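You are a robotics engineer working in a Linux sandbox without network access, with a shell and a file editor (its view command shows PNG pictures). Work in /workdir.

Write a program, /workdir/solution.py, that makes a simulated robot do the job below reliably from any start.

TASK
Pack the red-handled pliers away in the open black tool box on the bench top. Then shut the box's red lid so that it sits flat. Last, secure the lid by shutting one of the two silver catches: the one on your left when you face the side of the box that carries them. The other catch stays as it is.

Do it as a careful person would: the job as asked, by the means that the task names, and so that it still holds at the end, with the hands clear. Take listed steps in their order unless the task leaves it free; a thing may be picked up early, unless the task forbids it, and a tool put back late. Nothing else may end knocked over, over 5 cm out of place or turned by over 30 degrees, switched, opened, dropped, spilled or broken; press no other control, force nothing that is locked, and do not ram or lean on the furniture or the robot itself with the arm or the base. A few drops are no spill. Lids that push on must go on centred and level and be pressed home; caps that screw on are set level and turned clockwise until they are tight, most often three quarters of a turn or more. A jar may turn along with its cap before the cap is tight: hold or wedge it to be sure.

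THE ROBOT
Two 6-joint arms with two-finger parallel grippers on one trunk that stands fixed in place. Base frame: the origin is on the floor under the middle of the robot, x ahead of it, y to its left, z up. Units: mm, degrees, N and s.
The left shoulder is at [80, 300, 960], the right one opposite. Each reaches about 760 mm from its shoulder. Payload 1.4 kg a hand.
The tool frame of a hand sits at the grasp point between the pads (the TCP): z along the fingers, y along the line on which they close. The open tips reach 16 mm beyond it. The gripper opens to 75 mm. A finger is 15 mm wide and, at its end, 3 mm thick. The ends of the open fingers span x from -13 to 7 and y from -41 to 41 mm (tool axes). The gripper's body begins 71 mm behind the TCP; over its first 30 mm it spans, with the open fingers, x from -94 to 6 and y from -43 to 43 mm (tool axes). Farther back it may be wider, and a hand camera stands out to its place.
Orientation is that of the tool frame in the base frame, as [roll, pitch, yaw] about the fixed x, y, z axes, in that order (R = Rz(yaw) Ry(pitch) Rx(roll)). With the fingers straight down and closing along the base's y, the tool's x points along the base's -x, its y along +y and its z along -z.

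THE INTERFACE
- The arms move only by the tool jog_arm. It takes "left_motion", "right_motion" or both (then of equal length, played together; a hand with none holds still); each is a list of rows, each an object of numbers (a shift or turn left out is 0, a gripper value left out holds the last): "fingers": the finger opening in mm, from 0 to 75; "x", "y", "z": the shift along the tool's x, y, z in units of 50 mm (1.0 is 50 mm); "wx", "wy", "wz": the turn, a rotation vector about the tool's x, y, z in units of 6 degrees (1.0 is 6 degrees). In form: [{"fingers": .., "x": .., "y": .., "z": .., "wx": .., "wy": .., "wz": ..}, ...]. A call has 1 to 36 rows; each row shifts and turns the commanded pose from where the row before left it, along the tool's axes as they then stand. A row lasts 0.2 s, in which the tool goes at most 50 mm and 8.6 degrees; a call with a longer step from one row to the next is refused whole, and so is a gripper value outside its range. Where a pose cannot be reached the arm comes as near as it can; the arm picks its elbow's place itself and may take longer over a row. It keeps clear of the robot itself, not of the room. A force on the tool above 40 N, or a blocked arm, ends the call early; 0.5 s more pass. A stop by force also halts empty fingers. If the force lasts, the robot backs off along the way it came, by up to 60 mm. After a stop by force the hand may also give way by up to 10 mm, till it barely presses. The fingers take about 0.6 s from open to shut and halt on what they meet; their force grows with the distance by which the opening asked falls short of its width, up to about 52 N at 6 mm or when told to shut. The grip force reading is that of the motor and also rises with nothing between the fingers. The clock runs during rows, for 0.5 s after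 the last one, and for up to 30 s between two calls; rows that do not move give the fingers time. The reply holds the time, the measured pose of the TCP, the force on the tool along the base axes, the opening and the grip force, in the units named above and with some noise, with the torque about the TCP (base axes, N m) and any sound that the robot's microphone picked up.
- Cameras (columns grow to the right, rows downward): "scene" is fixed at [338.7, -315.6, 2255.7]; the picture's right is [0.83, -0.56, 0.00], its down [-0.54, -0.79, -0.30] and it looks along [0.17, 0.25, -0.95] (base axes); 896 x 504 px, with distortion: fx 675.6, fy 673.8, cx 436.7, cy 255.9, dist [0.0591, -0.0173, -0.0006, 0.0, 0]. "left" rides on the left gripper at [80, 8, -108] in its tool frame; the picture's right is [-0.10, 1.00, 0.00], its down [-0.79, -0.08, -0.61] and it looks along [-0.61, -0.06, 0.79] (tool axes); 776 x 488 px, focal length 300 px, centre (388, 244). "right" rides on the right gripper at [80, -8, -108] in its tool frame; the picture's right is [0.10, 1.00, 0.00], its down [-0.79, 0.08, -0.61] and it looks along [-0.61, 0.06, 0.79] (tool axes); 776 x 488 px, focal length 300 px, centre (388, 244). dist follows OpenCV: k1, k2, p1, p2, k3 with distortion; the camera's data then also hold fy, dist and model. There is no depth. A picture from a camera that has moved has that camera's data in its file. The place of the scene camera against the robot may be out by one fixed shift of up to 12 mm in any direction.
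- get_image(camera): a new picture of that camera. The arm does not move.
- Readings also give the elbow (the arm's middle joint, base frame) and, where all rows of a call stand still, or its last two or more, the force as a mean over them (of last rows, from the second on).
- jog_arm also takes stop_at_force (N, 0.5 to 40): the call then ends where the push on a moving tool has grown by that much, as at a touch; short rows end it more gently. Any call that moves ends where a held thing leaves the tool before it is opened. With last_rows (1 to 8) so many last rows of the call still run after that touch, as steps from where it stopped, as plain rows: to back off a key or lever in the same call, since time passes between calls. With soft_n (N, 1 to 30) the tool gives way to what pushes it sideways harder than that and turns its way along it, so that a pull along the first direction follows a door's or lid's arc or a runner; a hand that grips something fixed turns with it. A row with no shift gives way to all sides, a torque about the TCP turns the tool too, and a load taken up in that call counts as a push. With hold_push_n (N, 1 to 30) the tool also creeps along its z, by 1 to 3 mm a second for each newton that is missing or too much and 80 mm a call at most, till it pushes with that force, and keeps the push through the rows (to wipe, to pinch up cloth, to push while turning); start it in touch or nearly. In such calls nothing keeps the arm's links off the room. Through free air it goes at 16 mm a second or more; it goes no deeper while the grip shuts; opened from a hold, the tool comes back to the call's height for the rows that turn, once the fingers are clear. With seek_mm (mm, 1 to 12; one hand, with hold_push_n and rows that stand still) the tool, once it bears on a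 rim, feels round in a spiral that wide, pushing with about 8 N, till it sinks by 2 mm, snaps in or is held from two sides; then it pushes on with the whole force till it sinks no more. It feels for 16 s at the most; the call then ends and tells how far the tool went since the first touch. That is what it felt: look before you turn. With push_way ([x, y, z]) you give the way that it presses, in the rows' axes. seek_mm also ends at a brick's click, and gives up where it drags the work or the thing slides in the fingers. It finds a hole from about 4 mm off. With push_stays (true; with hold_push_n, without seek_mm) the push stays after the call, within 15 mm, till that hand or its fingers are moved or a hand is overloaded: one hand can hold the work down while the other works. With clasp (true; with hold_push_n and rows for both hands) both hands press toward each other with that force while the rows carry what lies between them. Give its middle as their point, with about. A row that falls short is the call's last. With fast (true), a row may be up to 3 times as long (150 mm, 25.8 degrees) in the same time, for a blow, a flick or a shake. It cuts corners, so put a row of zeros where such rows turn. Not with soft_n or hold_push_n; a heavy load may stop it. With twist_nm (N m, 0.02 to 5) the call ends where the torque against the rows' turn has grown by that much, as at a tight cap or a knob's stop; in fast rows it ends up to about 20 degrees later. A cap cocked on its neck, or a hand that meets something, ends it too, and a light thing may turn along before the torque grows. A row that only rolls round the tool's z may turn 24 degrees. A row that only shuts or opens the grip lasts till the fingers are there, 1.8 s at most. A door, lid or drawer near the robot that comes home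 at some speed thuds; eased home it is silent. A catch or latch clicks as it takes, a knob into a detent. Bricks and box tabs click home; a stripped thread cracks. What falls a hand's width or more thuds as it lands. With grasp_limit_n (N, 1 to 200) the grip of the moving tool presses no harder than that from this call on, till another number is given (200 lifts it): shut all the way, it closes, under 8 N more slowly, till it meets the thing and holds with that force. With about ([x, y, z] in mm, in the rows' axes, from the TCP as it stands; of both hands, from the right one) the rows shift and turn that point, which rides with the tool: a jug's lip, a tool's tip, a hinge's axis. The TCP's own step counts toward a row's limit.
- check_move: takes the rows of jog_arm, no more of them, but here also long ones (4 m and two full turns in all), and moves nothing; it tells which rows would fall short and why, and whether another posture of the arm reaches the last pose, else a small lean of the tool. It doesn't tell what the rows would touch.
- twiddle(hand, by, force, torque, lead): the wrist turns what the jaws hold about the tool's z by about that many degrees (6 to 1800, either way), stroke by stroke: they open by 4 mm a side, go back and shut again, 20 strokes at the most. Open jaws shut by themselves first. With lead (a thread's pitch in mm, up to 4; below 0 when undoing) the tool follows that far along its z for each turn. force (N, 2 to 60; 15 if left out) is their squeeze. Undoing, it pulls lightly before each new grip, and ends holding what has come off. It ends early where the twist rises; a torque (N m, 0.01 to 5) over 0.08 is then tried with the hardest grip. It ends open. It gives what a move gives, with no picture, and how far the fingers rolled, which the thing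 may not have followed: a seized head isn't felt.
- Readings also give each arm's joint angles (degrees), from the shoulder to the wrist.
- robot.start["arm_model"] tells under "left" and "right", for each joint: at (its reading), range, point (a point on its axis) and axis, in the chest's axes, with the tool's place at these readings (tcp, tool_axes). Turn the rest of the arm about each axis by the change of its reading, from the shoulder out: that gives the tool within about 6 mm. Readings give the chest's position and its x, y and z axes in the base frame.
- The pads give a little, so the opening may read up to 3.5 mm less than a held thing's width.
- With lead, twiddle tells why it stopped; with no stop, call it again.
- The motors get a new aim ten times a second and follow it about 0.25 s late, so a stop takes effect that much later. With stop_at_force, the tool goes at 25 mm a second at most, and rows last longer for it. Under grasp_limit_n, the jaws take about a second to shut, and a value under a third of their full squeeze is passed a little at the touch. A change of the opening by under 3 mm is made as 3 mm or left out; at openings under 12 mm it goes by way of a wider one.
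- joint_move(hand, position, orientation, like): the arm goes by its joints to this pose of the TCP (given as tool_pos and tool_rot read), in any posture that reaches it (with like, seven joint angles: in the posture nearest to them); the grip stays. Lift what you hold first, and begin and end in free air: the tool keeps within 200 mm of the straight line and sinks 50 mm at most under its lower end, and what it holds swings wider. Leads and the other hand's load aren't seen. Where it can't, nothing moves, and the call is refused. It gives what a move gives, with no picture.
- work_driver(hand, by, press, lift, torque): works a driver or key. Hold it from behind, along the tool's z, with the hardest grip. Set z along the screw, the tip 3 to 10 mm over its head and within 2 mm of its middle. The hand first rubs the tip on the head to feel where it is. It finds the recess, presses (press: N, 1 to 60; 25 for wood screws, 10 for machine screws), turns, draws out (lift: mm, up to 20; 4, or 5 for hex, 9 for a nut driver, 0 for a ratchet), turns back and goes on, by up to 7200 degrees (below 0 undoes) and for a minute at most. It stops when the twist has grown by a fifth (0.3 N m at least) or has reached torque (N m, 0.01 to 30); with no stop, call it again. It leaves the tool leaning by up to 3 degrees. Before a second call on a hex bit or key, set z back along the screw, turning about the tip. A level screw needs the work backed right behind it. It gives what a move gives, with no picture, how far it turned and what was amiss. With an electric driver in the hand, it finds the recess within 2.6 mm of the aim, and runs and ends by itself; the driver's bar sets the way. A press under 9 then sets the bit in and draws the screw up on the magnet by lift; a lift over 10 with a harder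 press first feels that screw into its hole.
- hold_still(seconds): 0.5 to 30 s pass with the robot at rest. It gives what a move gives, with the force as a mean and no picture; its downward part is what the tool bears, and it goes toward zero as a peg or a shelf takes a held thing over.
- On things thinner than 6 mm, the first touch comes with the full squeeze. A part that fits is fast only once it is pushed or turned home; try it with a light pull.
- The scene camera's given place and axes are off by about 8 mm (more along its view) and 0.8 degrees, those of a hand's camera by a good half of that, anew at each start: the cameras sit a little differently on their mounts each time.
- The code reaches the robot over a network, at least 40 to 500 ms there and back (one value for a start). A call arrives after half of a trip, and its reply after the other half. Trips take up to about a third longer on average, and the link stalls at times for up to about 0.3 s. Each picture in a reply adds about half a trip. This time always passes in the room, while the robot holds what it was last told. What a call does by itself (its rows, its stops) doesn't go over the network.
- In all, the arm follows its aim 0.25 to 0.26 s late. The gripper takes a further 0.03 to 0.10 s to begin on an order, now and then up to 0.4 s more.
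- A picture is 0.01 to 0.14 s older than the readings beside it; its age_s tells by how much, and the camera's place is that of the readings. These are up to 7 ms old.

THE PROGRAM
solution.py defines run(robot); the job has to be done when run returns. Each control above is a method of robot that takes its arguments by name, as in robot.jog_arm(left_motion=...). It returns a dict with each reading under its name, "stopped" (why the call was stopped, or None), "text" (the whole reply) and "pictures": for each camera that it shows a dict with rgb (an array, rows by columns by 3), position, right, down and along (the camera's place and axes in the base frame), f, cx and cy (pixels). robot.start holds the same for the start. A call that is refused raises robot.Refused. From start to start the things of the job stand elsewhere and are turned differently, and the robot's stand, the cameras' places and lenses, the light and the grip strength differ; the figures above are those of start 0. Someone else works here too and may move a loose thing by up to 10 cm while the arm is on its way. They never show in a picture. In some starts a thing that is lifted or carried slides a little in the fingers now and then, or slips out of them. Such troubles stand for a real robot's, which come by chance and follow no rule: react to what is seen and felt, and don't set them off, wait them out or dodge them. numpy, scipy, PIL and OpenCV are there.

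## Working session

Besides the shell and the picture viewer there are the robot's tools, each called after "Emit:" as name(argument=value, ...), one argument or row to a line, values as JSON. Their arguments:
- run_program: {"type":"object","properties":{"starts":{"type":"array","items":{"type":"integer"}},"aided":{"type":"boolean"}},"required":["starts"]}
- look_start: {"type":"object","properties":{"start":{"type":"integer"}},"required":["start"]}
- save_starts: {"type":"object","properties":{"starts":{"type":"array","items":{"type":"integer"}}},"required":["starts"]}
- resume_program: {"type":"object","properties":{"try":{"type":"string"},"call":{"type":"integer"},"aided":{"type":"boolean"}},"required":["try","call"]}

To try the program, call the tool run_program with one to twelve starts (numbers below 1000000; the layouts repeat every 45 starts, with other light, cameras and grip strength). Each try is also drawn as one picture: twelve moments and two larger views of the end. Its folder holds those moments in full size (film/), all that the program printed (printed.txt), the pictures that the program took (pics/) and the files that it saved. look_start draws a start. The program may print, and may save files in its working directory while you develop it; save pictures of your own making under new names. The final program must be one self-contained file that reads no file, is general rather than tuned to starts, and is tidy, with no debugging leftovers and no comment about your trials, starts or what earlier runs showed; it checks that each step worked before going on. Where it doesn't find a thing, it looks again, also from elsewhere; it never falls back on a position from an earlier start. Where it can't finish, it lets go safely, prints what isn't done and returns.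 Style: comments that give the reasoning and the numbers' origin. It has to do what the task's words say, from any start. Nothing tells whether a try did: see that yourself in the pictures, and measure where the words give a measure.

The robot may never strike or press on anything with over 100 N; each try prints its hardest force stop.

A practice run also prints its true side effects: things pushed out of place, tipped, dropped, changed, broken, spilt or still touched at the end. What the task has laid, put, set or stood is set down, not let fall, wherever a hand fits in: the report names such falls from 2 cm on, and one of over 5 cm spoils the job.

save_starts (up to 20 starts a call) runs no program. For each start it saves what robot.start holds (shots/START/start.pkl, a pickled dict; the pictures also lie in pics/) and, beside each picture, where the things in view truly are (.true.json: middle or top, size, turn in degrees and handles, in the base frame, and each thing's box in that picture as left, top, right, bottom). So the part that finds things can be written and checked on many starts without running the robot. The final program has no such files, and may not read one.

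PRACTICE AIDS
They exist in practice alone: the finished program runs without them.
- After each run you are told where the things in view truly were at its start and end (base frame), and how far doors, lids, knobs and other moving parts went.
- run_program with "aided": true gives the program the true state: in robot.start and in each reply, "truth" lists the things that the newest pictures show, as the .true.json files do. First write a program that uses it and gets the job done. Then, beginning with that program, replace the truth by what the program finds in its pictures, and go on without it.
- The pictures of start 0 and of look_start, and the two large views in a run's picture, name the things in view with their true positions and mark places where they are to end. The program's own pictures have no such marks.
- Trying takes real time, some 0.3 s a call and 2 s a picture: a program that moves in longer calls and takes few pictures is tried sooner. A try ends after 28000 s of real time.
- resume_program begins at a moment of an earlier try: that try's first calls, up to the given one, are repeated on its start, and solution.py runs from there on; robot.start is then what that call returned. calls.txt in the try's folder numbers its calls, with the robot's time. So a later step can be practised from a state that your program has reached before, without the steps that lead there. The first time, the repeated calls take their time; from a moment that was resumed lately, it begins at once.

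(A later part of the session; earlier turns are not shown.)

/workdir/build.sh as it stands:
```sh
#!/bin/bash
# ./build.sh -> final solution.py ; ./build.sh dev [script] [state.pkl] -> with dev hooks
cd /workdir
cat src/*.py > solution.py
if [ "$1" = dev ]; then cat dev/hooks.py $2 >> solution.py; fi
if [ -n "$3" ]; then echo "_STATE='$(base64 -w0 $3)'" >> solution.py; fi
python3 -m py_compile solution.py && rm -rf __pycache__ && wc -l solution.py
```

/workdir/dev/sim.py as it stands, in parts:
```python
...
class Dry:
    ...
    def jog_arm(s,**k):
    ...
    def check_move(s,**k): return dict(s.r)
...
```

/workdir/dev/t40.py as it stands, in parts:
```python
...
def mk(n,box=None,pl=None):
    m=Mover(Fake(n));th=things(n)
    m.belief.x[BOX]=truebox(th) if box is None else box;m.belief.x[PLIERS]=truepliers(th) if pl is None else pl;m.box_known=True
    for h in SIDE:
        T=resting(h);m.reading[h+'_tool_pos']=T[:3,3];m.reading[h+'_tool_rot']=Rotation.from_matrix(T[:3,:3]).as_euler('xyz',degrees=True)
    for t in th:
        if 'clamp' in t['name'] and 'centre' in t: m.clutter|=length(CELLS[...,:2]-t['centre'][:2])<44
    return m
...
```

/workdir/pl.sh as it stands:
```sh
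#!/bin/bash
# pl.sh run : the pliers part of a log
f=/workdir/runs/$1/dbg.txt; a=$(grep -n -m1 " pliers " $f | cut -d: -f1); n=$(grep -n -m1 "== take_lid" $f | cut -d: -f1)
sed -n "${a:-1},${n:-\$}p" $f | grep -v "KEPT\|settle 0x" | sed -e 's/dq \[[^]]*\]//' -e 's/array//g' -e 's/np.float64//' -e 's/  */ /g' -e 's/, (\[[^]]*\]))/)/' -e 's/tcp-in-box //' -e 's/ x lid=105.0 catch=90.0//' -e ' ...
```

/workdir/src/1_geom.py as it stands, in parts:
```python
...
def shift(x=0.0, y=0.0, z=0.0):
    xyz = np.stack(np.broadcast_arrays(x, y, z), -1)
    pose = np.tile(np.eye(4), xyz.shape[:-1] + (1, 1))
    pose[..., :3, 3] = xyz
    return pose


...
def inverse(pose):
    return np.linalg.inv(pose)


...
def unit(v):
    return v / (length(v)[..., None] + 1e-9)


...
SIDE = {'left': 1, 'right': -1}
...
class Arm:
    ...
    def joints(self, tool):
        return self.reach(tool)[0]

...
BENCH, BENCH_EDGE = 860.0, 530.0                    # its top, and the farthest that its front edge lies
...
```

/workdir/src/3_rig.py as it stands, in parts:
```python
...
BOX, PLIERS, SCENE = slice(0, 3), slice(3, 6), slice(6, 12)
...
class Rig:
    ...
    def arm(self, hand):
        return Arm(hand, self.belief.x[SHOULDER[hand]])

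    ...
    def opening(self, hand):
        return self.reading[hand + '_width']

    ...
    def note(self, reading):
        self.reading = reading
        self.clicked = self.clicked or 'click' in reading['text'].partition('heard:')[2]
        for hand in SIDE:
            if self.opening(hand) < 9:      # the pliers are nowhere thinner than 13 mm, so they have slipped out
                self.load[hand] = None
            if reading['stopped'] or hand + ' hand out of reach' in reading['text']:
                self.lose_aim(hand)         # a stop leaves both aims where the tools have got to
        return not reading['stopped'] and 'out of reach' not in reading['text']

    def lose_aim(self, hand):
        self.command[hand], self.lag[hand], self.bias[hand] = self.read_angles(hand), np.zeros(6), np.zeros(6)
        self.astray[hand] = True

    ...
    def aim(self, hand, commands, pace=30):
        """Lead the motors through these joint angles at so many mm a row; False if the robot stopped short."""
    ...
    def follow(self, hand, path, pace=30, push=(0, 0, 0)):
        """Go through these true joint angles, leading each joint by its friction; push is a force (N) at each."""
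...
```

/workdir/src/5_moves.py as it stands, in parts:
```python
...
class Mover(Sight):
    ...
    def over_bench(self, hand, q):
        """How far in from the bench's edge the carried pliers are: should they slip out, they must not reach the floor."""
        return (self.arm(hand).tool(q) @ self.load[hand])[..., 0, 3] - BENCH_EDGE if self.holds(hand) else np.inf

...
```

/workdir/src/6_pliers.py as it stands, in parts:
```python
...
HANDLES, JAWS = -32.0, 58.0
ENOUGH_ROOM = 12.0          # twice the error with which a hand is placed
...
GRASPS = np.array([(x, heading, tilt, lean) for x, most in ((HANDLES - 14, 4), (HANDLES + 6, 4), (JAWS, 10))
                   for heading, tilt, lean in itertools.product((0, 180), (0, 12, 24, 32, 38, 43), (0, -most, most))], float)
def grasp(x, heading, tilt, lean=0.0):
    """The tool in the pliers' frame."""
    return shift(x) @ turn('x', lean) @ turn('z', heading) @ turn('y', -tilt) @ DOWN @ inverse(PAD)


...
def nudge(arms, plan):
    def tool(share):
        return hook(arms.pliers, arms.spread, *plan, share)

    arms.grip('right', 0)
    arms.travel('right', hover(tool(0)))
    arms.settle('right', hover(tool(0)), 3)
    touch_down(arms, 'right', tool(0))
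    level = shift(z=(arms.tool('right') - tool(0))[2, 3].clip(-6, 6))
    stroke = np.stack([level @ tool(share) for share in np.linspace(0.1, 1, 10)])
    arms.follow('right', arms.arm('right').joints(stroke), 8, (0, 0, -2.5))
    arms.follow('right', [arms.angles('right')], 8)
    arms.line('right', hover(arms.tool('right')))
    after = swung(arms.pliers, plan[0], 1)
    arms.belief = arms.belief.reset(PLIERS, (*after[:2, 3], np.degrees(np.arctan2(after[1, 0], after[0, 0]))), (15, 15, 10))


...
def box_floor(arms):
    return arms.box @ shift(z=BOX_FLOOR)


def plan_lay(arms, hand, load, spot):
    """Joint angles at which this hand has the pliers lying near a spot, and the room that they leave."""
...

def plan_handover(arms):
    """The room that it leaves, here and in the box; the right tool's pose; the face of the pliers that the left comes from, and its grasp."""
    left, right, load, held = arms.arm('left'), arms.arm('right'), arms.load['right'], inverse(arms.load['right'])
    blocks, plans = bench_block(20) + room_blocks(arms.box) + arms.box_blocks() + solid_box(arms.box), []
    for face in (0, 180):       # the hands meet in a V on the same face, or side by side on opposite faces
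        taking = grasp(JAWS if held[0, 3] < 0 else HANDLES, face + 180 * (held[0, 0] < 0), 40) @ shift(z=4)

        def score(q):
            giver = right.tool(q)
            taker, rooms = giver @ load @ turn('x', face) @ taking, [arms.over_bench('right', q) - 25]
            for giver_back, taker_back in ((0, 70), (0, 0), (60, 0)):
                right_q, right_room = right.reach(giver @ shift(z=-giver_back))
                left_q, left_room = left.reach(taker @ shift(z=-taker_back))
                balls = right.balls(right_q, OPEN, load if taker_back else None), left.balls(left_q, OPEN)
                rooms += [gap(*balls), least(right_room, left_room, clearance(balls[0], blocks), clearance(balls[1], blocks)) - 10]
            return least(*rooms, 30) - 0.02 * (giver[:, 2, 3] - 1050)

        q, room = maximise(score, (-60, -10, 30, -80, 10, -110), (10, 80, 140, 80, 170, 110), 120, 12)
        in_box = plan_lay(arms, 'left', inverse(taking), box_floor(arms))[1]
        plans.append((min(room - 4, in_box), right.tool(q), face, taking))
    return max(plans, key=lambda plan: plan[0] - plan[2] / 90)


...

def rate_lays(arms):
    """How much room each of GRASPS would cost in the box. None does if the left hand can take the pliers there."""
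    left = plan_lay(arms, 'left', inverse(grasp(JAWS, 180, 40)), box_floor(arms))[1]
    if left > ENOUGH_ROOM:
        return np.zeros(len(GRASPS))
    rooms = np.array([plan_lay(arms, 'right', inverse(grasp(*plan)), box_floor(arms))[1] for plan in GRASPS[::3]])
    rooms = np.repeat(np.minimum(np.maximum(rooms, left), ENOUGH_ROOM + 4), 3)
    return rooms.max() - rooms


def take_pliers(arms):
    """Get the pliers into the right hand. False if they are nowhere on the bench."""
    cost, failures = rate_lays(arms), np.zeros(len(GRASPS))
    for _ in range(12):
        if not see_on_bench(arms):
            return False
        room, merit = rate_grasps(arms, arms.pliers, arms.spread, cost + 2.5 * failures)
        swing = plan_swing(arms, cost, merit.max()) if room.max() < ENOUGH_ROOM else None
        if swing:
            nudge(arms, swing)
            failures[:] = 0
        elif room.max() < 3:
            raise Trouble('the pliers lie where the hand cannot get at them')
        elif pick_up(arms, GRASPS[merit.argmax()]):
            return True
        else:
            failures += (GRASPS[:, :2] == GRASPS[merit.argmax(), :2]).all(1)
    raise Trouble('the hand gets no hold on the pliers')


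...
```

```bash
cd /workdir && sed -n '80,84p' runs/038_start0/calls.txt | cut -c1-260; grep -n "#8[1-7] " runs/038_start0/dbg.txt | cut -c1-200; echo; grep -n "#6[2-8] " runs/038_start11/dbg.txt | cut -c1-220; echo;  grep -n "#8[89] \|#9[0-4] " runs/038_start20/dbg.txt | cut -c1-220; grep -l "out of reach" runs/03[5-8]*/dbg.txt; grep -h "out of reach" runs/03[5-7]*/dbg.txt | cut -c1-230
```

```text
80 201.4 s get_image
81 207.0 s jog_arm
82 208.4 s jog_arm
83 212.0 s jog_arm
84 214.9 s jog_arm
106:   #81 t=207 l to [ 487.9  -72.5 1066.9] err [-2.7 -3.5  2.9] dq [ 0.4 -0.7  0.5 -0.3 -0.8  0.6] F [-2.7, 3.4, -2.4] w 55.1 ('push', [-0.0, 1.0, 2.0])
107:   #82 ['left'] STOP/TEXT None ["left hand out of reach, approached as far as the arm can: row 1 (row 1: the arm can't take that pose from this posture; short by 0.0 mm and 3.0 degrees)"]
108:   #82 grip left (75.0,) {} -> 74.9 0.0
109:   #83 t=212 l to [ 503.3  -84.8 1042.9] err [-3.1  2.6 20.8] dq [ 0.1 -1.7 -1.2  1.7 -0.1  0.6] F [-6.4, 5.4, -5.3] w 74.9 ('push', [-0.0, 0.0, 3.0])
110:   #83 settle 0x err [-3.1  2.6 20.8]
111:   #84 ['left'] STOP/TEXT None ['heard: thud']
112:   #84 t=215 l to [ 461.7  -84.9 1060.2] err [ 4.9 14.4 38.1] dq [-0.9 -2.2 -2.6  1.   2.2 -0.7] F [2.0, -1.5, 0.3] w 74.9 ('push', [-0.0, 0.0, 3.0])
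113:   #85 grip left (0, 10) {} -> 0.0 0.0
114: #86 truth pliers@[667, -46, 872]/32.0/179 x lid=-0.0 catch=90.0 ol box@[678, -30, 921]/4.0/0
115:   #87 fix_aim left True

84:   #62 t=151 l to [669.6  36.6 902. ] err [-1.1  1.3 -0.5] dq [-0.1 -0.2  0.3  0.3 -0.1 -0.1] F [-2.2, 0.9, -2.4] w 53.6 
85:   #63 t=153 l to [662.4  39.3 875.9] err [1.  1.1 6.3] dq [-0.1 -0.6  0.1  0.   0.2 -0.1] F [-8.9, 4.1, -1.6] w 53.6 
86:   #64 t=155 l to [663.4  40.4 882.3] err [-0.6  0.1 -2.6] dq [ 0.   0.4 -0.4  0.4  0.1  0. ] F [7.2, -3.1, 4.7] w 53.6 ('push', [0.0, 0.0, -2.0])
87:   #65 grip left (0, 2) {} -> 54.3 5.7
88:   #66 ['left'] STOP/TEXT None ['left hand out of reach, approached as far as the arm can: row 1 (row 1: the arm is stretched; short by 0.0 mm and 4.0 degrees)']
89:   #66 grip left (71.6,) {} -> 71.4 0.2
90:   #67 t=164 l to [ 687.    32.5 1097.3] err [ -9.9   2.3 -37.8] dq [  0.2  -5.8  18.  -10.9   0.3  -0. ] F [6.7, -3.5, 0.9] w 71.4 
91: #68 truth pliers@[701, 38, 872]/-22.0/179 x lid=105.0 catch=90.0 ol box@[685, 46, 921]/0.0/0

116:   #88 t=195 r to [666.5 -30.1 905.6] err [ 0.3 -0.1  5.6] dq [-0.1  0.1 -1.3  1.1 -0.3  0.3] F [4.2, 1.7, 0.8] w 54.1 
117:   #89 t=197 r to [661.9 -30.5 885.9] err [ 1.4 -0.5  6.8] dq [-0.2 -0.1 -1.   0.6 -0.5 -0. ] F [-16.6, -7.3, -3.1] w 54.1 
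118:   #90 t=200 r to [663.3 -31.  892.7] err [-0.5 -0.3 -1.6] dq [ 0.1  0.3 -0.4  0.4  0.3 -0.4] F [3.0, 1.9, 3.4] w 54.1 ('push', [0.0, 0.0, -2.0])
119:   #91 grip right (0, 2) {} -> 55.0 6.4
120:   #92 ['right'] STOP/TEXT None ['right hand out of reach, approached as far as the arm can: row 1 (row 1: the arm is stretched; short by 0.0 mm and 3.0 degrees)']
121:   #92 grip right (72.3,) {} -> 72.0 0.0
122:   #93 t=206 r to [ 681.4  -35.2 1048.7] err [ -6.6  -1.3 -32.2] dq [ 0.1 -4.2 14.4 -9.2  0.1 -0. ] F [2.4, 1.6, -0.7] w 72.0 
123: #94 truth pliers@[721, -29, 872]/-3.0/1 x lid=105.0 catch=90.0 ol box@[691, -36, 921]/18.0/0
runs/037_start18/dbg.txt
runs/037_start20/dbg.txt
runs/037_start23/dbg.txt
runs/037_start27/dbg.txt
runs/038_start0/dbg.txt
runs/038_start11/dbg.txt
runs/038_start20/dbg.txt
   #75 ['left'] STOP/TEXT None ['left hand out of reach, approached as far as the arm can: row 1 (row 1: the arm is stretched; short by 0.0 mm and 3.0 degrees)']
   #135 ['right'] STOP/TEXT None ["right hand out of reach, approached as far as the arm can: row 5 (row 5: the arm can't take that pose from this posture; short by 6.0 mm and 0.0 degrees)"]
   #43 ['right'] STOP/TEXT None ['right hand out of reach, approached as far as the arm can: row 1 (row 1: the arm is stretched; short by 0.0 mm and 3.0 degrees)']
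   #75 ['left'] STOP/TEXT None ["left hand out of reach, approached as far as the arm can: row 1 (row 1: the arm can't take that pose from this posture; short by 0.0 mm and 3.0 degrees)"]
```

```bash
cd /workdir && cat > dev/t54.py <<'E'
__name__='x';exec(open('/workdir/dev/t40.py').read())
for n in map(int,sys.argv[1:]):
    m=mk(n)
    L=[plan_lay(m,'left',inverse(grasp(x,h,40)@shift(z=4)),box_floor(m))[1] for x in (JAWS,HANDLES) for h in (0,180)]
    R=[plan_lay(m,'right',inverse(grasp(x,h,38)),box_floor(m))[1] for x in (JAWS,-46) for h in (0,180)]
    H=[]
    for x in (JAWS,-46):
        for h in (0,180):
            m.load['right']=inverse(grasp(x,h,38));r,_,face,t=plan_handover(m);H.append(f'{r:.0f}/f{face}')
    print(n,m.belief.x[BOX].astype(int),'left J0 J180 H0 H180',np.round(L),'right',np.round(R),'hand',H,flush=True)
E
(python3 dev/t54.py $(seq 0 14) > /tmp/a.txt 2>&1 &) ; python3 dev/t54.py $(seq 15 29) > /tmp/b.txt 2>&1; sleep 5; cat /tmp/a.txt /tmp/b.txt | cut -c1-200
```

```text
0 [677 -30   4] left J0 J180 H0 H180 [13. 15.  9. 18.] right [22. 23. 22. 23.] hand ['9/f180', '18/f180', '15/f0', '15/f180']
1 [708 163   2] left J0 J180 H0 H180 [24. 23. 23. 24.] right [-11. -12. -13.  -7.] hand ['23/f180', '23/f0', '23/f0', '23/f180']
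2 [691 -43   9] left J0 J180 H0 H180 [-2.  1. -0.  7.] right [21. 22. 22. 23.] hand ['-0/f180', '7/f180', '1/f0', '1/f180']
3 [668 122 -11] left J0 J180 H0 H180 [24. 24. 24. 24.] right [-2. -0.  1. -1.] hand ['24/f180', '24/f0', '24/f0', '24/f180']
4 [660 -19   0] left J0 J180 H0 H180 [22. 22. 21. 23.] right [23. 23. 23. 23.] hand ['21/f180', '21/f0', '22/f0', '22/f180']
5 [675  58 -18] left J0 J180 H0 H180 [23. 23. 23. 24.] right [-0.  8.  3. 13.] hand ['23/f180', '23/f0', '23/f0', '23/f180']
6 [720  81  -5] left J0 J180 H0 H180 [21. 21. 21. 22.] right [-3. -1. -2. -2.] hand ['21/f180', '21/f0', '21/f0', '21/f180']
7 [716  65  -9] left J0 J180 H0 H180 [19. 21. 19. 22.] right [-3. -0.  0. -1.] hand ['19/f180', '22/f180', '21/f0', '21/f180']
8 [696 152   1] left J0 J180 H0 H180 [24. 23. 23. 24.] right [-6. -4. -8. -4.] hand ['23/f180', '23/f0', '23/f0', '23/f180']
9 [667  70   7] left J0 J180 H0 H180 [23. 23. 22. 23.] right [11. 18. 16. 21.] hand ['22/f180', '22/f0', '23/f0', '23/f180']
10 [710 127   0] left J0 J180 H0 H180 [23. 23. 23. 23.] right [-6. -4. -6. -2.] hand ['23/f180', '23/f0', '23/f0', '23/f180']
11 [685  46   0] left J0 J180 H0 H180 [22. 22. 23. 23.] right [ 9. 16. 14. 20.] hand ['23/f180', '23/f0', '22/f0', '22/f180']
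12 [684 144   0] left J0 J180 H0 H180 [24. 24. 24. 24.] right [-4. -1. -4. -2.] hand ['24/f180', '24/f0', '24/f0', '24/f180']
13 [651 187  -1] left J0 J180 H0 H180 [24. 24. 24. 24.] right [-6. -3. -6. -2.] hand ['24/f180', '24/f0', '24/f0', '24/f180']
14 [723  64   1] left J0 J180 H0 H180 [14. 20. 16. 22.] right [-2. -0.  0. -1.] hand ['16/f180', '22/f180', '20/f0', '20/f180']
15 [710  -2   0] left J0 J180 H0 H180 [ 9. 16. 11. 19.] right [ 8. 17. 14. 21.] hand ['11/f180', '19/f180', '16/f0', '16/f180']
16 [675 -14 -26] left J0 J180 H0 H180 [21. 22. 21. 23.] right [19. 21. 18. 22.] hand ['21/f180', '21/f0', '22/f0', '22/f180']
17 [694 159 -17] left J0 J180 H0 H180 [24. 23. 23. 24.] right [-11. -11. -11.  -9.] hand ['23/f180', '23/f0', '23/f0', '23/f180']
18 [680  65 -30] left J0 J180 H0 H180 [23. 23. 23. 23.] right [-1. -3.  0. -2.] hand ['23/f180', '23/f0', '23/f0', '23/f180']
19 [682 130  21] left J0 J180 H0 H180 [16. 17. 15. 19.] right [-2. -0.  0.  6.] hand ['15/f180', '19/f180', '17/f0', '17/f180']
20 [690 -35  18] left J0 J180 H0 H180 [-9. -8. -1. -3.] right [21. 22. 21. 23.] hand ['-1/f180', '-1/f0', '-8/f0', '-8/f180']
21 [680  99  21] left J0 J180 H0 H180 [13. 13. 11. 16.] right [ 0. 11.  7. 15.] hand ['11/f180', '16/f180', '13/f0', '13/f180']
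22 [707 193  17] left J0 J180 H0 H180 [24. 23. 23. 23.] right [-23. -20. -32. -19.] hand ['23/f180', '23/f0', '23/f0', '23/f180']
23 [678 -34  -3] left J0 J180 H0 H180 [15. 20. 15. 22.] right [22. 22. 22. 23.] hand ['15/f180', '22/f180', '20/f0', '20/f180']
24 [684 -37   4] left J0 J180 H0 H180 [ 5. 11.  6. 15.] right [21. 22. 22. 23.] hand ['6/f180', '15/f180', '11/f0', '11/f180']
25 [701  95  20] left J0 J180 H0 H180 [13. 15. 11. 17.] right [-2. -0. -0.  7.] hand ['11/f180', '17/f180', '15/f0', '15/f180']
26 [682   4 -16] left J0 J180 H0 H180 [21. 22. 21. 23.] right [16. 19. 17. 21.] hand ['21/f180', '21/f0', '22/f0', '22/f180']
27 [685 169  -8] left J0 J180 H0 H180 [24. 24. 24. 24.] right [-11. -11. -11.  -7.] hand ['24/f180', '24/f0', '24/f0', '24/f180']
28 [713  10  13] left J0 J180 H0 H180 [-1.  3. -0.  9.] right [ 7. 17. 11. 20.] hand ['-0/f180', '9/f180', '3/f0', '3/f180']
29 [705  46 -30] left J0 J180 H0 H180 [19. 22. 21. 22.] right [-3. -5. -1. -2.] hand ['21/f180', '21/f0', '22/f0', '22/f180']
```

```bash
cd /workdir && cat > solution.py <<'E'
def show(tag,r,h='left'):
    print(tag,r.get('clock'),r.get(h+'_tool_pos'),r.get(h+'_tool_rot'),r.get(h+'_joint angles'),r.get(h+'_width'),r.get('stopped'),[x for x in r['text'].split('\n') if not x.startswith(('stops so far','clock','left_','right_','chest','left joints','right joints','stopped'))])
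def run(robot):
    show('start',robot.start)
    print(robot.check_move(left_motion=[{}])['text'])
    show('still',robot.jog_arm(left_motion=[{},{},{}]))
    show('open',robot.jog_arm(left_motion=[{'fingers':71.6},{},{}],grasp_limit_n=200))
    print(robot.check_move(left_motion=[{}])['text'])
    show('still',robot.jog_arm(left_motion=[{},{},{}]))
    show('back',robot.jog_arm(left_motion=[{'z':-.2},{'z':-.2},{}]))
E
```

```text
(no output)
```

Emit:
resume_program(
  try="038_start11",
  call=65,
)

```text
start 11: the program ran to its end; ended at 163 s after 6 calls; force stops 0; side effects: tool box is still touched; picture: runs/039_start11/film.png
truly, at the start (base frame, mm): pliers middle [594.0, -200.0, 868.0], turned -58.0 degrees; tool box top [685.0, 46.0, 863.0], turned 0.0 degrees; tool box lid middle [685.0, 221.0, 1078.0], turned to 105.0 degrees (shut 0.0, open 105.0); tool box left catch middle [573.0, -97.0, 939.0], turned to 90.0 degrees (shut 0.0, open 90.0); rubber mallet middle [650.0, 500.0, 889.0], turned -80.0 degrees; oily hose clamp middle [680.0, -426.0, 866.0], turned 0.0 degrees; tool box middle [685.0, 46.0, 921.0], turned 0.0 degrees; oily hose clamp middle [680.0, -556.0, 866.0], turned 0.0 degrees; greasy bearing middle [600.0, -700.0, 866.0], turned 0.0 degrees
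truly, at the end (base frame, mm): pliers middle [701.0, 38.0, 872.0], turned -22.0 degrees; tool box top [685.0, 46.0, 863.0], turned 0.0 degrees; tool box lid middle [685.0, 221.0, 1078.0], turned to 105.0 degrees (shut 0.0, open 105.0); tool box left catch middle [573.0, -97.0, 939.0], turned to 90.0 degrees (shut 0.0, open 90.0); tool box middle [685.0, 46.0, 921.0], turned 0.0 degrees; tool box right catch middle [797.0, -97.0, 939.0], turned to 90.0 degrees (shut 0.0, open 90.0); rubber mallet middle [650.0, 500.0, 889.0], turned -80.0 degrees; steel angle bracket middle [860.0, 359.0, 885.0], turned -70.0 degrees; oily hose clamp middle [680.0, -426.0, 866.0], turned 0.0 degrees
truly, parts that move: tool box lid turns from 0 (shut) to 105 (open) degrees: 105 at the start, 105 to 105 on the way, 105 at the end; tool box left catch turns from 0 (shut) to 90 (open) degrees: 90 at the start, 90 to 90 on the way, 90 at the end; tool box right catch turns from 0 (shut) to 90 (open) degrees: 90 at the start, 90 to 90 on the way, 90 at the end
start 156.7 [663.6, 36.9, 890.3] [178.6, 47.0, 157.4] [24.1, 66.0, 0.0, 33.4, 33.6, 92.5, 1.0] 54.3 None []
every row is in reach
still 158.1 [663.6, 36.9, 890.4] [178.6, 47.0, 157.4] [24.1, 66.0, 0.0, 33.4, 33.6, 92.5, 1.0] 54.3 None []
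open 160.0 [664.7, 37.5, 894.4] [178.6, 47.3, 157.5] [24.0, 66.0, 0.0, 32.7, 34.0, 92.5, 1.0] 71.4 None ['left hand out of reach, approached as far as the arm can: row 1 (row 1: the arm is stretched; short by 0.0 mm and 4.0 degrees)']
every row is in reach
still 161.4 [664.7, 37.5, 894.3] [178.6, 47.3, 157.5] [24.0, 66.0, 0.0, 32.7, 34.0, 92.5, 1.0] 71.4 None []
back 162.8 [647.5, 43.5, 891.1] [178.8, 49.3, 157.5] [24.2, 55.3, 0.0, 55.1, 20.3, 92.5, 1.1] 71.4 None []
```

```bash
cd /workdir && for f in runs/038_*/dbg.txt runs/037_*/dbg.txt; do awk -v F=$f '/^== nudge/{n=$0;c=0;on=1;next} on&&/push/{c++; if(c==2){s=$0; sub(/dq.*/,"",s); sub(/.*err/,"err",s); print substr(F,6,12), n, s; on=0}}' $f; done | sed -e 's/  */ /g' | cut -c1-140; sed -n '/== nudge #41/,/== nudge #51/p' runs/038_start20/dbg.txt | cut -c1-200
```

```text
038_start11/ == nudge #24 [-1. 60. 65.] [ 0. 40. 0.] err [ -6.1 -10.9 1.2] 
038_start17/ == nudge #31 [ -1. -46. 65.] [ 0. 48. -65.] err [ 3.6 -17.3 -0.2] 
038_start19/ == nudge #24 [-1. 36. 95.] [ 18. 48. -90.] err [ 3.5 15.7 0.7] 
038_start2/d == nudge #24 [ 1. -22. 40.] [35. 48. 90.] err [-3. 13.2 0.9] 
038_start20/ == nudge #30 [ -1. -22. 65.] [18. 53. 65.] err [ 8.2 -10.2 0.1] 
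038_start20/ == nudge #41 [ 1. -22. 20.] [18. 48. 65.] err [-9.6 16.9 0.1] 
038_start20/ == nudge #51 [ 1. -46. 20.] [ 0. 40. 45.] err [-10.2 18.6 0.1] 
038_start20/ == nudge #61 [ 1. -66. 20.] [ 0. 25. 45.] err [-9.7 16.7 -0.2] 
038_start24/ == nudge #24 [-1. 60. 65.] [ 18. 48. -90.] err [4.8 0.2 0.2] 
038_start3/d == nudge #30 [ -1. -46. 20.] [ 0. 0. -90.] err [ 0.1 -13.4 0.8] 
038_start4/d == nudge #24 [ -1. -46. 95.] [ 0. 53. -90.] err [ 4.2 -3.4 0.3] 
038_start4/d == nudge #34 [ -1. -46. 40.] [ 0. 40. 0.] err [10.9 0.8 0.6] 
038_start6/d == nudge #24 [ 1. 36. 95.] [ 0. 40. 45.] err [11.7 -0.8 -1. ] 
037_start17/ == nudge #30 [ -1. -46. 65.] [ 0. 48. -45.] err [ 2.8 -6.6 1.3] 
037_start17/ == nudge #41 [ -1. -22. 40.] [ 0. 48. -65.] err [ 4.9 -14.1 -0.7] 
037_start18/ == nudge #30 [ 1. -66. 65.] [ 0. 40. 65.] err [ 5.3 -0.3 0.7] 
037_start20/ == nudge #36 [ -1. -66. 65.] [ 0. 48. -45.] err [ 7.3 -10.5 7.8] 
037_start20/ == nudge #46 [ -1. -66. 20.] [ 0. 40. 0.] err [10.1 -8.4 1.3] 
037_start27/ == nudge #30 [ 1. -46. 65.] [ 0. 48. -45.] err [ 7.8 -1.1 -0.4] 
037_start28/ == nudge #30 [-1. 60. 95.] [18. 48. 90.] err [ 7.9 2.2 -0.5] 
037_start29/ == nudge #24 [ -1. -66. 40.] [ 0. 40. 0.] err [ 7. -3.7 0.4] 
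== nudge #41 [  1. -22.  20.] [18. 48. 65.]
   #42 grip right (0,) {} -> 0.0 41.3
   #43 t=105 r to [ 600.  -262.8  909.1] err [ 0.2 -1.7  1. ] dq [-0.2 -0.1 -0.1  0.  -0.1  0. ] F [-1.2, 0.9, 1.5] w 0.0 
   #43 settle 0x err [ 0.2 -1.7  1. ]
   #44 t=107 r to [ 611.2 -258.9  872.4] err [-1.1 -0.7  3.4] dq [-0.1 -0.6  0.2  0.3 -0.1 -0.1] F [-7.0, -0.1, 1.3] w 0.0 
   #45 t=109 r to [ 610.2 -259.6  875.7] err [ 0.2 -0.4 -0.7] dq [ 0.1  0.  -0.   0.   0.3 -0.1] F [-2.6, -0.5, 2.9] w 0.0 ('push', [0.0, 0.0, -2.0])
   #46 t=111 r to [ 625.  -285.1  875. ] err [-9.6 16.9  0.1] dq [ 1.  -0.4  0.3  2.1 -2.5  0.2] F [-6.4, 4.2, 3.7] w 0.0 ('push', [0.0, 0.0, -2.0])
   #47 t=113 r to [ 615.4 -268.2  875.2] err [-0.5  2.   1.5] dq [ 0.1 -0.1 -0.   0.1 -0.6 -0.2] F [-1.0, 1.3, 0.0] w 0.0 
   #48 t=115 r to [ 604.2 -271.1  913.5] err [-0.7  0.5 -4.7] dq [ 0.   0.5 -0.1  0.2 -0.  -0.2] F [4.2, 0.3, -1.9] w 0.0 
 #49 truth pliers@[680, -278, 868]/35.0/1 x lid=105.0 catch=90.0 ol box@[691, -36, 921]/18.0/0
   #50 t=119 r to [ 590.1 -330.8  988.9] err [-1.6 -1.  -1.7] dq [-0.1 -0.4  0.9 -0.6  0.2 -0.1] F [-4.6, 1.7, -1.2] w 0.0 
 #51 look right False (0, 0, array([0., 0., 0., 0., 0., 0., 0.])) tries 1 box [682.  -40.6  17.3] tcp-in-box moved [0. 0. 0.] [0.2 0.1 0.1 3.2 2.5 0.4] [-0.8  0.3  0. ]
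 #51 pliers True (82, 92) tries 1 [ 664.4 -276.8   34.9] 0 [([680.0, -278.0, 868.0], 35.0)]
  KEPT 51
== nudge #51 [  1. -46.  20.] [ 0. 40. 45.]
```

```bash
cd /workdir && python3 - <<'E'
def sub(p,a,b,n=1):
    s=open(p).read();assert s.count(a)==n,(p,a,s.count(a));open(p,'w').write(s.replace(a,b))
sub('src/3_rig.py','''        self.clicked = self.clicked or 'click' in reading['text'].partition('heard:')[2]
        for hand in SIDE:
            if self.opening(hand) < 9:      # the pliers are nowhere thinner than 13 mm, so they have slipped out
                self.load[hand] = None
            if reading['stopped'] or hand + ' hand out of reach' in reading['text']:
                self.lose_aim(hand)         # a stop leaves both aims where the tools have got to
        return not reading['stopped'] and 'out of reach' not in reading['text']
''','''        self.clicked = self.clicked or 'click' in reading['text'].partition('heard:')[2]
        # A hand that opens under load is reported as short by degrees alone, but keeps its aim.
        short = [hand for hand in SIDE if hand + ' hand out of reach' in reading['text'] and 'by 0.0 mm' not in reading['text']]
        for hand in SIDE:
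            if self.opening(hand) < 9:      # the pliers are nowhere thinner than 13 mm, so they have slipped out
                self.load[hand] = None
            if reading['stopped'] or hand in short:
                self.lose_aim(hand)         # a stop leaves both aims where the tools have got to
        return not reading['stopped'] and not short
''')
sub('src/6_pliers.py','''    arms.follow('right', arms.arm('right').joints(stroke), 8, (0, 0, -2.5))
''','''    drag = 1.8 * unit((stroke[-1] - stroke[0])[:3, 3])      # N; the friction would keep the soft arm 15 mm behind
    arms.follow('right', arms.arm('right').joints(stroke), 8, drag + (0, 0, -2.5))
''')
sub('src/6_pliers.py','''def plan_handover(arms):
    """The room that it leaves, here and in the box; the right tool's pose; the face of the pliers that the left comes from, and its grasp."""
    left, right, load, held = arms.arm('left'), arms.arm('right'), arms.load['right'], inverse(arms.load['right'])
''','''def plan_handover(arms, load):
    """For pliers that sit so in the right hand: the room that a hand-over leaves, there and in the box;
    the right tool's pose; the face of the pliers that the left hand comes from, and its grasp."""
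    left, right, held = arms.arm('left'), arms.arm('right'), inverse(load)
''')
sub('src/6_pliers.py',"[arms.over_bench('right', q) - 25]","[(giver @ load)[:, 0, 3] - BENCH_EDGE - 25]")
sub('src/6_pliers.py',"plan_handover(arms)\n","plan_handover(arms, arms.load['right'])\n")
s=open('src/6_pliers.py').read()
a=s.index('def rate_lays');b=s.index('def take_pliers')
s=s[:a]+'''def rate_lays(arms):
    """How much room each of GRASPS would cost in the box, whichever hand then lays the pliers there."""
    rooms, plenty = np.zeros(len(GRASPS)), ENOUGH_ROOM + 4
    for x, heading in np.unique(GRASPS[:, :2], axis=0):
        by_left = plan_handover(arms, inverse(grasp(x, heading, 38)))[0]
        for tilt in np.unique(GRASPS[:, 2]):
            by_right = by_left if by_left > plenty else plan_lay(arms, 'right', inverse(grasp(x, heading, tilt)), box_floor(arms))[1]
            rooms[(GRASPS[:, :3] == (x, heading, tilt)).all(1)] = min(max(by_left, by_right), plenty)
    return rooms.max() - rooms


'''+s[b:]
open('src/6_pliers.py','w').write(s)
sub('dev/t40.py','plan_handover(m)',"plan_handover(m,m.load['right'])")
sub('dev/t54.py','plan_handover(m)',"plan_handover(m,m.load['right'])")
E
(python3 dev/t40.py $(seq 0 14) > /tmp/a.txt 2>&1 &) ; python3 dev/t40.py $(seq 15 29) > /tmp/b.txt 2>&1; sleep 15; cat /tmp/a.txt /tmp/b.txt | cut -c1-200
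```

```text
0 [677 -30   4] [ 610 -237 -150] grasp[58, 180, 43, 10] r=15 R=24
1 [708 163   2] [684 -76   1] [5] sw[1, -22, 20][0, 48, 90] grasp[-46, 0, 38, 0] r=24 R=-13 L=23 f0 at[612, -208, 959] (0.1,0.8s)
2 [691 -43   9] [ 691 -287   -6] [-3] sw[1, -22, 40][35, 40, 90] grasp[-46, 0, 38, 0] r=28 R=22
3 [668 122 -11] [ 578 -325   29] grasp[-46, 0, 38, 0] r=28 R=1 L=24 f0 at[609, -221, 961] (0.1,0.8s)
4 [660 -19   0] [ 736 -249   96] [-513] sw[-1, -46, 95][18, 53, -90] grasp[-46, 0, 38, -4] r=28 R=23
5 [675  58 -18] [ 605 -219   60] grasp[-46, 0, 38, 0] r=28 R=3 L=23 f0 at[605, -209, 975] (0.1,0.8s)
6 [720  81  -5] [ 634 -146  -62] [-112] sw[1, -22, 65][0, 40, 65] grasp[58, 0, 38, 0] r=28 R=-3 L=21 f180 at[666, -224, 1005] (0.1,0.8s)
7 [716  65  -9] [ 759 -294  150] grasp[58, 180, 43, -10] r=14 R=-1 L=22 f180 at[545, -63, 1076] (0.1,0.8s)
8 [696 152   1] [ 748 -181  -82] [-590] sw[1, 36, 95][18, 53, -90] grasp[58, 180, 38, 10] r=29 R=-4 L=23 f0 at[641, -173, 971] (0.1,0.8s)
9 [667  70   7] [ 591 -258 -106] grasp[-46, 180, 38, 4] r=28 R=21
10 [710 127   0] [ 708 -305  -65] [-240] sw[1, -66, 65][0, 40, 65] grasp[-46, 0, 38, 0] r=28 R=-6 L=23 f0 at[614, -241, 960] (0.1,0.8s)
11 [685  46   0] [ 594 -200  -58] [10] sw[1, -22, 20][0, 25, 65] grasp[58, 0, 38, 0] r=28 R=9 L=23 f180 at[644, -198, 1025] (0.1,0.8s)
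12 [684 144   0] [ 640 -130  -17] grasp[-26, 0, 32, 4] r=23 R=-5 L=24 f180 at[574, -63, 1071] (0.1,0.8s)
13 [651 187  -1] [ 660 -186 -150] grasp[58, 180, 38, 0] r=28 R=-3 L=24 f0 at[578, -279, 963] (0.1,0.8s)
14 [723  64   1] [ 585 -245  -61] grasp[-26, 0, 38, 0] r=28 R=-1 L=20 f0 at[584, -270, 968] (0.1,0.8s)
15 [710  -2   0] [ 670 -211 -120] grasp[58, 180, 38, 10] r=23 R=17
16 [675 -14 -26] [ 578 -380   -1] grasp[-46, 0, 38, 0] r=28 R=18
17 [694 159 -17] [ 745 -241   46] [-110] sw[-1, -46, 65][0, 48, -45] grasp[-46, 0, 38, 0] r=26 R=-11 L=23 f0 at[594, -226, 959] (0.1,0.8s)
18 [680  65 -30] [ 685 -256  -80] [-284] sw[1, -46, 65][0, 40, 90] grasp[-46, 0, 38, 0] r=28 R=0 L=23 f0 at[608, -214, 959] (0.1,0.8s)
19 [682 130  21] [ 759 -187  122] [-401] sw[-1, 36, 95][18, 53, -90] grasp[58, 180, 38, 0] r=28 R=-0 L=19 f180 at[548, -149, 1074] (0.1,0.8s)
20 [690 -35  18] [ 660 -310   19] grasp[-46, 0, 38, 4] r=28 R=21
21 [680  99  21] [ 693 -345 -146] grasp[58, 180, 38, 0] r=28 R=11 L=16 f180 at[534, -175, 1121] (0.1,0.8s)
22 [707 193  17] [ 670 -185 -127] grasp[58, 180, 38, 0] r=28 R=-20 L=23 f0 at[564, -267, 961] (0.1,0.8s)
23 [678 -34  -3] [ 746 -262  169] grasp[58, 180, 38, -10] r=17 R=22
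24 [684 -37   4] [ 737 -442   87] [-534] sw[-1, 60, 65][18, 48, -90] grasp[58, 180, 43, -10] r=14 R=23
25 [701  95  20] [ 584 -216  120] grasp[-46, 180, 38, -4] r=26 R=7 L=15 f180 at[653, -262, 1008] (0.1,0.8s)
26 [682   4 -16] [ 640 -294   38] grasp[-46, 0, 38, 0] r=28 R=17
27 [685 169  -8] [ 684 -181  -75] [-331] sw[1, -22, 65][0, 48, -45] grasp[-46, 0, 38, 0] r=28 R=-11 L=24 f0 at[593, -174, 958] (0.1,0.8s)
28 [713  10  13] [ 624 -259   47] grasp[-46, 0, 43, 0] r=15 R=15
29 [705  46 -30] [ 671 -328   69] [-142] sw[-1, -46, 40][0, 40, -45] grasp[-46, 0, 38, 0] r=28 R=-1 L=22 f0 at[591, -237, 959] (0.1,0.7s)
```

```bash
cd /workdir && ./pl.sh 038_start11 170 | sed -n '/== pick_up/,/== lay_down/p'; ./pl.sh 038_start2 170 | sed -n '/== pick_up/,$p' | head -44 | grep -v "look\|settle"
```

```text
== pick_up #34 [58. 0. 38. 10.]
 #35 grip right ((50.047855581612744),) {} -> 49.8 0.0
 #36 t=86 r to [ 651.8 -203.2 912.2] err [1.8 0.3 3.4] F [-2, 0, -0.2] w 49.8 
 #37 look right True (50, 55) tries 1 box [688.3 46.9 0.3] moved [ 0. 2.6 -1.3] [ 0.2 -0. -0. -2.3 0.6 -1.6] [-5.7 1.5 -1.3]
 #37 pliers True (33, 48) tries 17 [ 614. -182.2 -23.2] 0 [([610, -192, 868], -23)]
 #38 t=90 r to [ 650.4 -201.3 912.2] err [ 1.3 0.6 -0.7] F [11.9, 1.7, 2] w 49.8 
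 #39 t=92 r to [ 660.3 -203.2 873.8] err [1.3 0.6 6.2] F [-2.3, 0.8, 2.5] w 49.8 
 #40 t=94 r to [ 661.6 -202.6 880. ] err [-0.6 0.4 -0.6] F [-3.9, 1, 2.8] w 49.8 ('push', [0, 0, -2])
 #41 grip right (0,) {} -> 23.6 60.1
 #42 t=99 r to [ 650.4 -201.3 912.2] err [ 3.4 0.1 -2. ] F [1.6, -0.4, -2.8] w 23.6 
 #43 truth pliers@[604, -189, 899]/-25.0/2 ol box@[685, 46, 921]/0.0/0
 plan_lay right 5.4
 plan_lay left 22.9
 plan_lay left 22.8
== hand_over #43 180 
 #44 grip left (75,) {} -> 74.9 0.0
 #45 t=107 r to [ 642. -197. 1033.1] err [ 2.5 0.3 -2.1] F [6.8, -1.3, -2.1] w 23.2 
 #46 t=113 l to [ 557.9 -109.8 1101.7] err [-0.7 0.7 3.4] F [-4.8, 4.7, -2.4] w 74.9 
 #47 see_load True 72 87 [61, 63, 72] moved [ 1.8 4.9 -8.2 -6.4 -3. -1.3] pliers at [ 602.5 -182.3 1056.5]
 #48 truth pliers@[596, -183, 1044]/-3.0/91 ol box@[685, 46, 921]/0.0/0
 #49 t=121 l to [ 532. -120.4 1089. ] err [-1.8 -0.2 2. ] F [-0.7, 0.4, 2] w 74.9 
 #50 t=123 l to [ 550.5 -148.9 1080.5] err [-0.5 0.5 0.6] F [-7.3, 5.2, -1.3] w 74.9 
 #51 t=125 l to [ 569.2 -177.2 1072. ] err [-1.4 1.4 2.2] F [-5.9, 4.8, -2] w 74.9 
 #52 grip left (0,) {} -> 53.6 60.0
 #53 t=128 l to [ 567.8 -176.6 1073.4] err [ 0.3 -0.2 1.4] F [-1.8, 2, -0.2] w 53.6 
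 #54 t=130 r to [ 644.2 -197.3 1031.7] err [-0.2 -0.8 -1.2] F [5.9, -1.6, 0.6] w 23.2 
 #55 grip right (75,) {} -> 74.9 0.0
 #56 t=135 r to [ 607. -244.3 1040.5] err [ 1.1 -0.2 -6.8] F [2.6, 0.3, -2.1] w 74.9 
 #57 t=139 r to [ 270. -340. 1010.] err [ 0.7 0.9 -0.4] F [2, -1, 0.7] w 74.9 
 #58 truth pliers@[596, -184, 1044]/-3.0/92 ol box@[685, 46, 921]/0.0/0
== lay_down #58 left 
== pick_up #34 [-26. 0. 32. 4.]
 #35 grip right ((75),) {} -> 74.8 0.1
 #36 t=90 r to [ 642.6 -301.3 914.1] err [-4.3 -1.3 -5.5] F [-5, 0.5, -1.6] w 74.8 
 #37 pliers True (81, 92) tries 1 [ 678.9 -299.4 -3.1] 0 [([680, -316, 868], -3)]
 #38 t=92 r to [ 638. -298.5 914.1] err [-1.2 -0.9 -5.4] F [8.4, -1.3, 1.1] w 74.8 
 #40 t=96 r to [ 646.5 -298.1 874.6] err [1.3 0.8 9.1] F [-0.5, -1.1, 1.8] w 74.8 
 #41 t=98 r to [ 647.8 -297.3 883.7] err [-1.3 0.1 -3.4] F [2.2, 0.4, 3.3] w 74.8 ('push', [0, 0, -2])
 #42 grip right (0,) {} -> 53.3 57.1
 #43 t=102 r to [ 638. -298.5 914.1] err [-2.3 0.6 -4.3] F [-1.2, 0, -4.2] w 53.3 
 #44 truth pliers@[670, -314, 895]/-3.0/0 ol box@[692, -43, 921]/10.0/0
 plan_lay right 20.8
== lay_down #44 right 
 plan_lay right 20.8
 #45 ['right'] STOP/TEXT stopped in row 6 (right hand): the held thing left the tool; the commanded pose is now the measured one []
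 #45 t=106 r to [ 686.4 -23.1 1058.2] err [ -0.8 -258. -26.4] F [0.2, -0.4, 0.6] w 0 
 #46 fix_aim right True
 #47 t=112 r to [ 686.4 -23.1 1058.2] err [-0. -1.2 5.1] F [-1.5, -1.6, 0.5] w 0 
 #48 truth pliers@[683, -334, 868]/5.0/179 ol box@[692, -43, 921]/10.0/0
 #49 t=116 r to [ 550.2 -119.8 1094. ] err [-1.4 -0.5 -2.3] F [-3.2, 1.1, -3.5] w 0 
 #50 pliers False None tries 0 [ 678.9 -299.2 -3. ] 0 [([683, -334, 868], 5)]
 #51 t=118 r to [ 567.5 -149. 1091.9] err [-0.5 -0.1 0.8] F [1.1, 0.2, 1.5] w 0 
 #52 pliers False None tries 0 [ 678.9 -299.2 -3. ] 0 [([683, -334, 868], 5)]
 #53 t=123 r to [ 270. -340. 1010.] err [-1.8 0.4 0.2] F [2.3, 0, 2.5] w 0 
 #54 pliers False None tries 0 [ 678.9 -299.2 -3. ] 0 [([683, -334, 868], 5)]
 #55 t=130 r to [ 599. -339.2 1001.9] err [ 0.5 -0.5 2. ] F [-1.3, 0.3, -0.4] w 0 
 #56 pliers True (86, 92) tries 9 [ 685.4 -328.9 5.8] 0 [([683, -334, 868], 5)]
== pick_up #56 [-46. 0. 38. 0.]
 #57 grip right ((75),) {} -> 74.9 0.0
 #58 t=139 r to [ 622.8 -335.3 912.5] err [ 1.2 -1.2 2.7] F [-3.8, 0.3, 1.2] w 74.9 
 #59 pliers True (78, 92) tries 1 [ 683.1 -327.9 5.9] 0 [([683, -334, 868], 5)]
 #60 t=141 r to [ 620.5 -334.3 912.5] err [-0.4 -0.2 -5.6] F [3.3, -0.7, -0.5] w 74.9 
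 #63 t=147 r to [ 630.3 -333.3 873.9] err [ 2.1 -0.6 10.6] F [-0.6, 0, 1.7] w 74.9 
 #64 t=149 r to [ 632.4 -333.9 884.5] err [-4.8 -0.2 -6. ] F [0.4, -0.4, 1.6] w 74.9 ('push', [0, 0, -2])
 #65 grip right (0,) {} -> 54.2 57.3
 #66 t=153 r to [ 620.5 -334.3 912.5] err [-2.8 -0.3 -3.2] F [0.3, 1.3, -5.4] w 54.2 
 #67 truth pliers@[673, -334, 895]/5.0/179 ol box@[692, -43, 921]/10.0/0
```

View /workdir/runs/038_start11/v047_load.jpg

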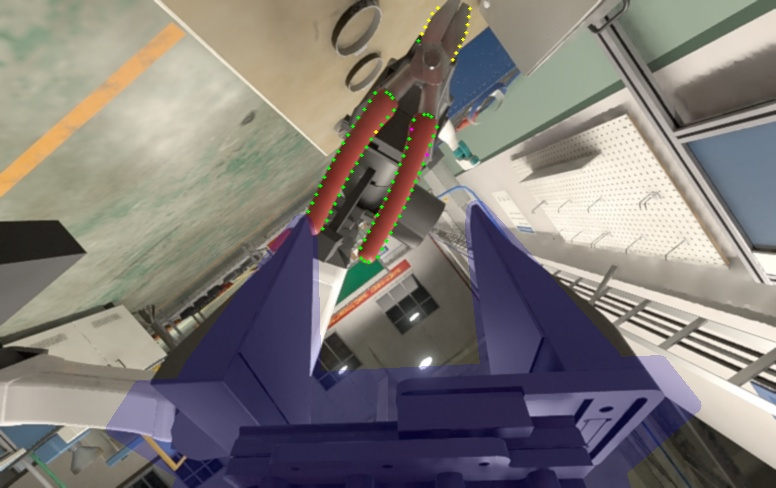

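```bash
cd /workdir && ./build.sh dev && python3 dev/sim.py 20 0
```

```text
1813 solution.py
20 dry ok 21.4
0 dry ok 15.9
```

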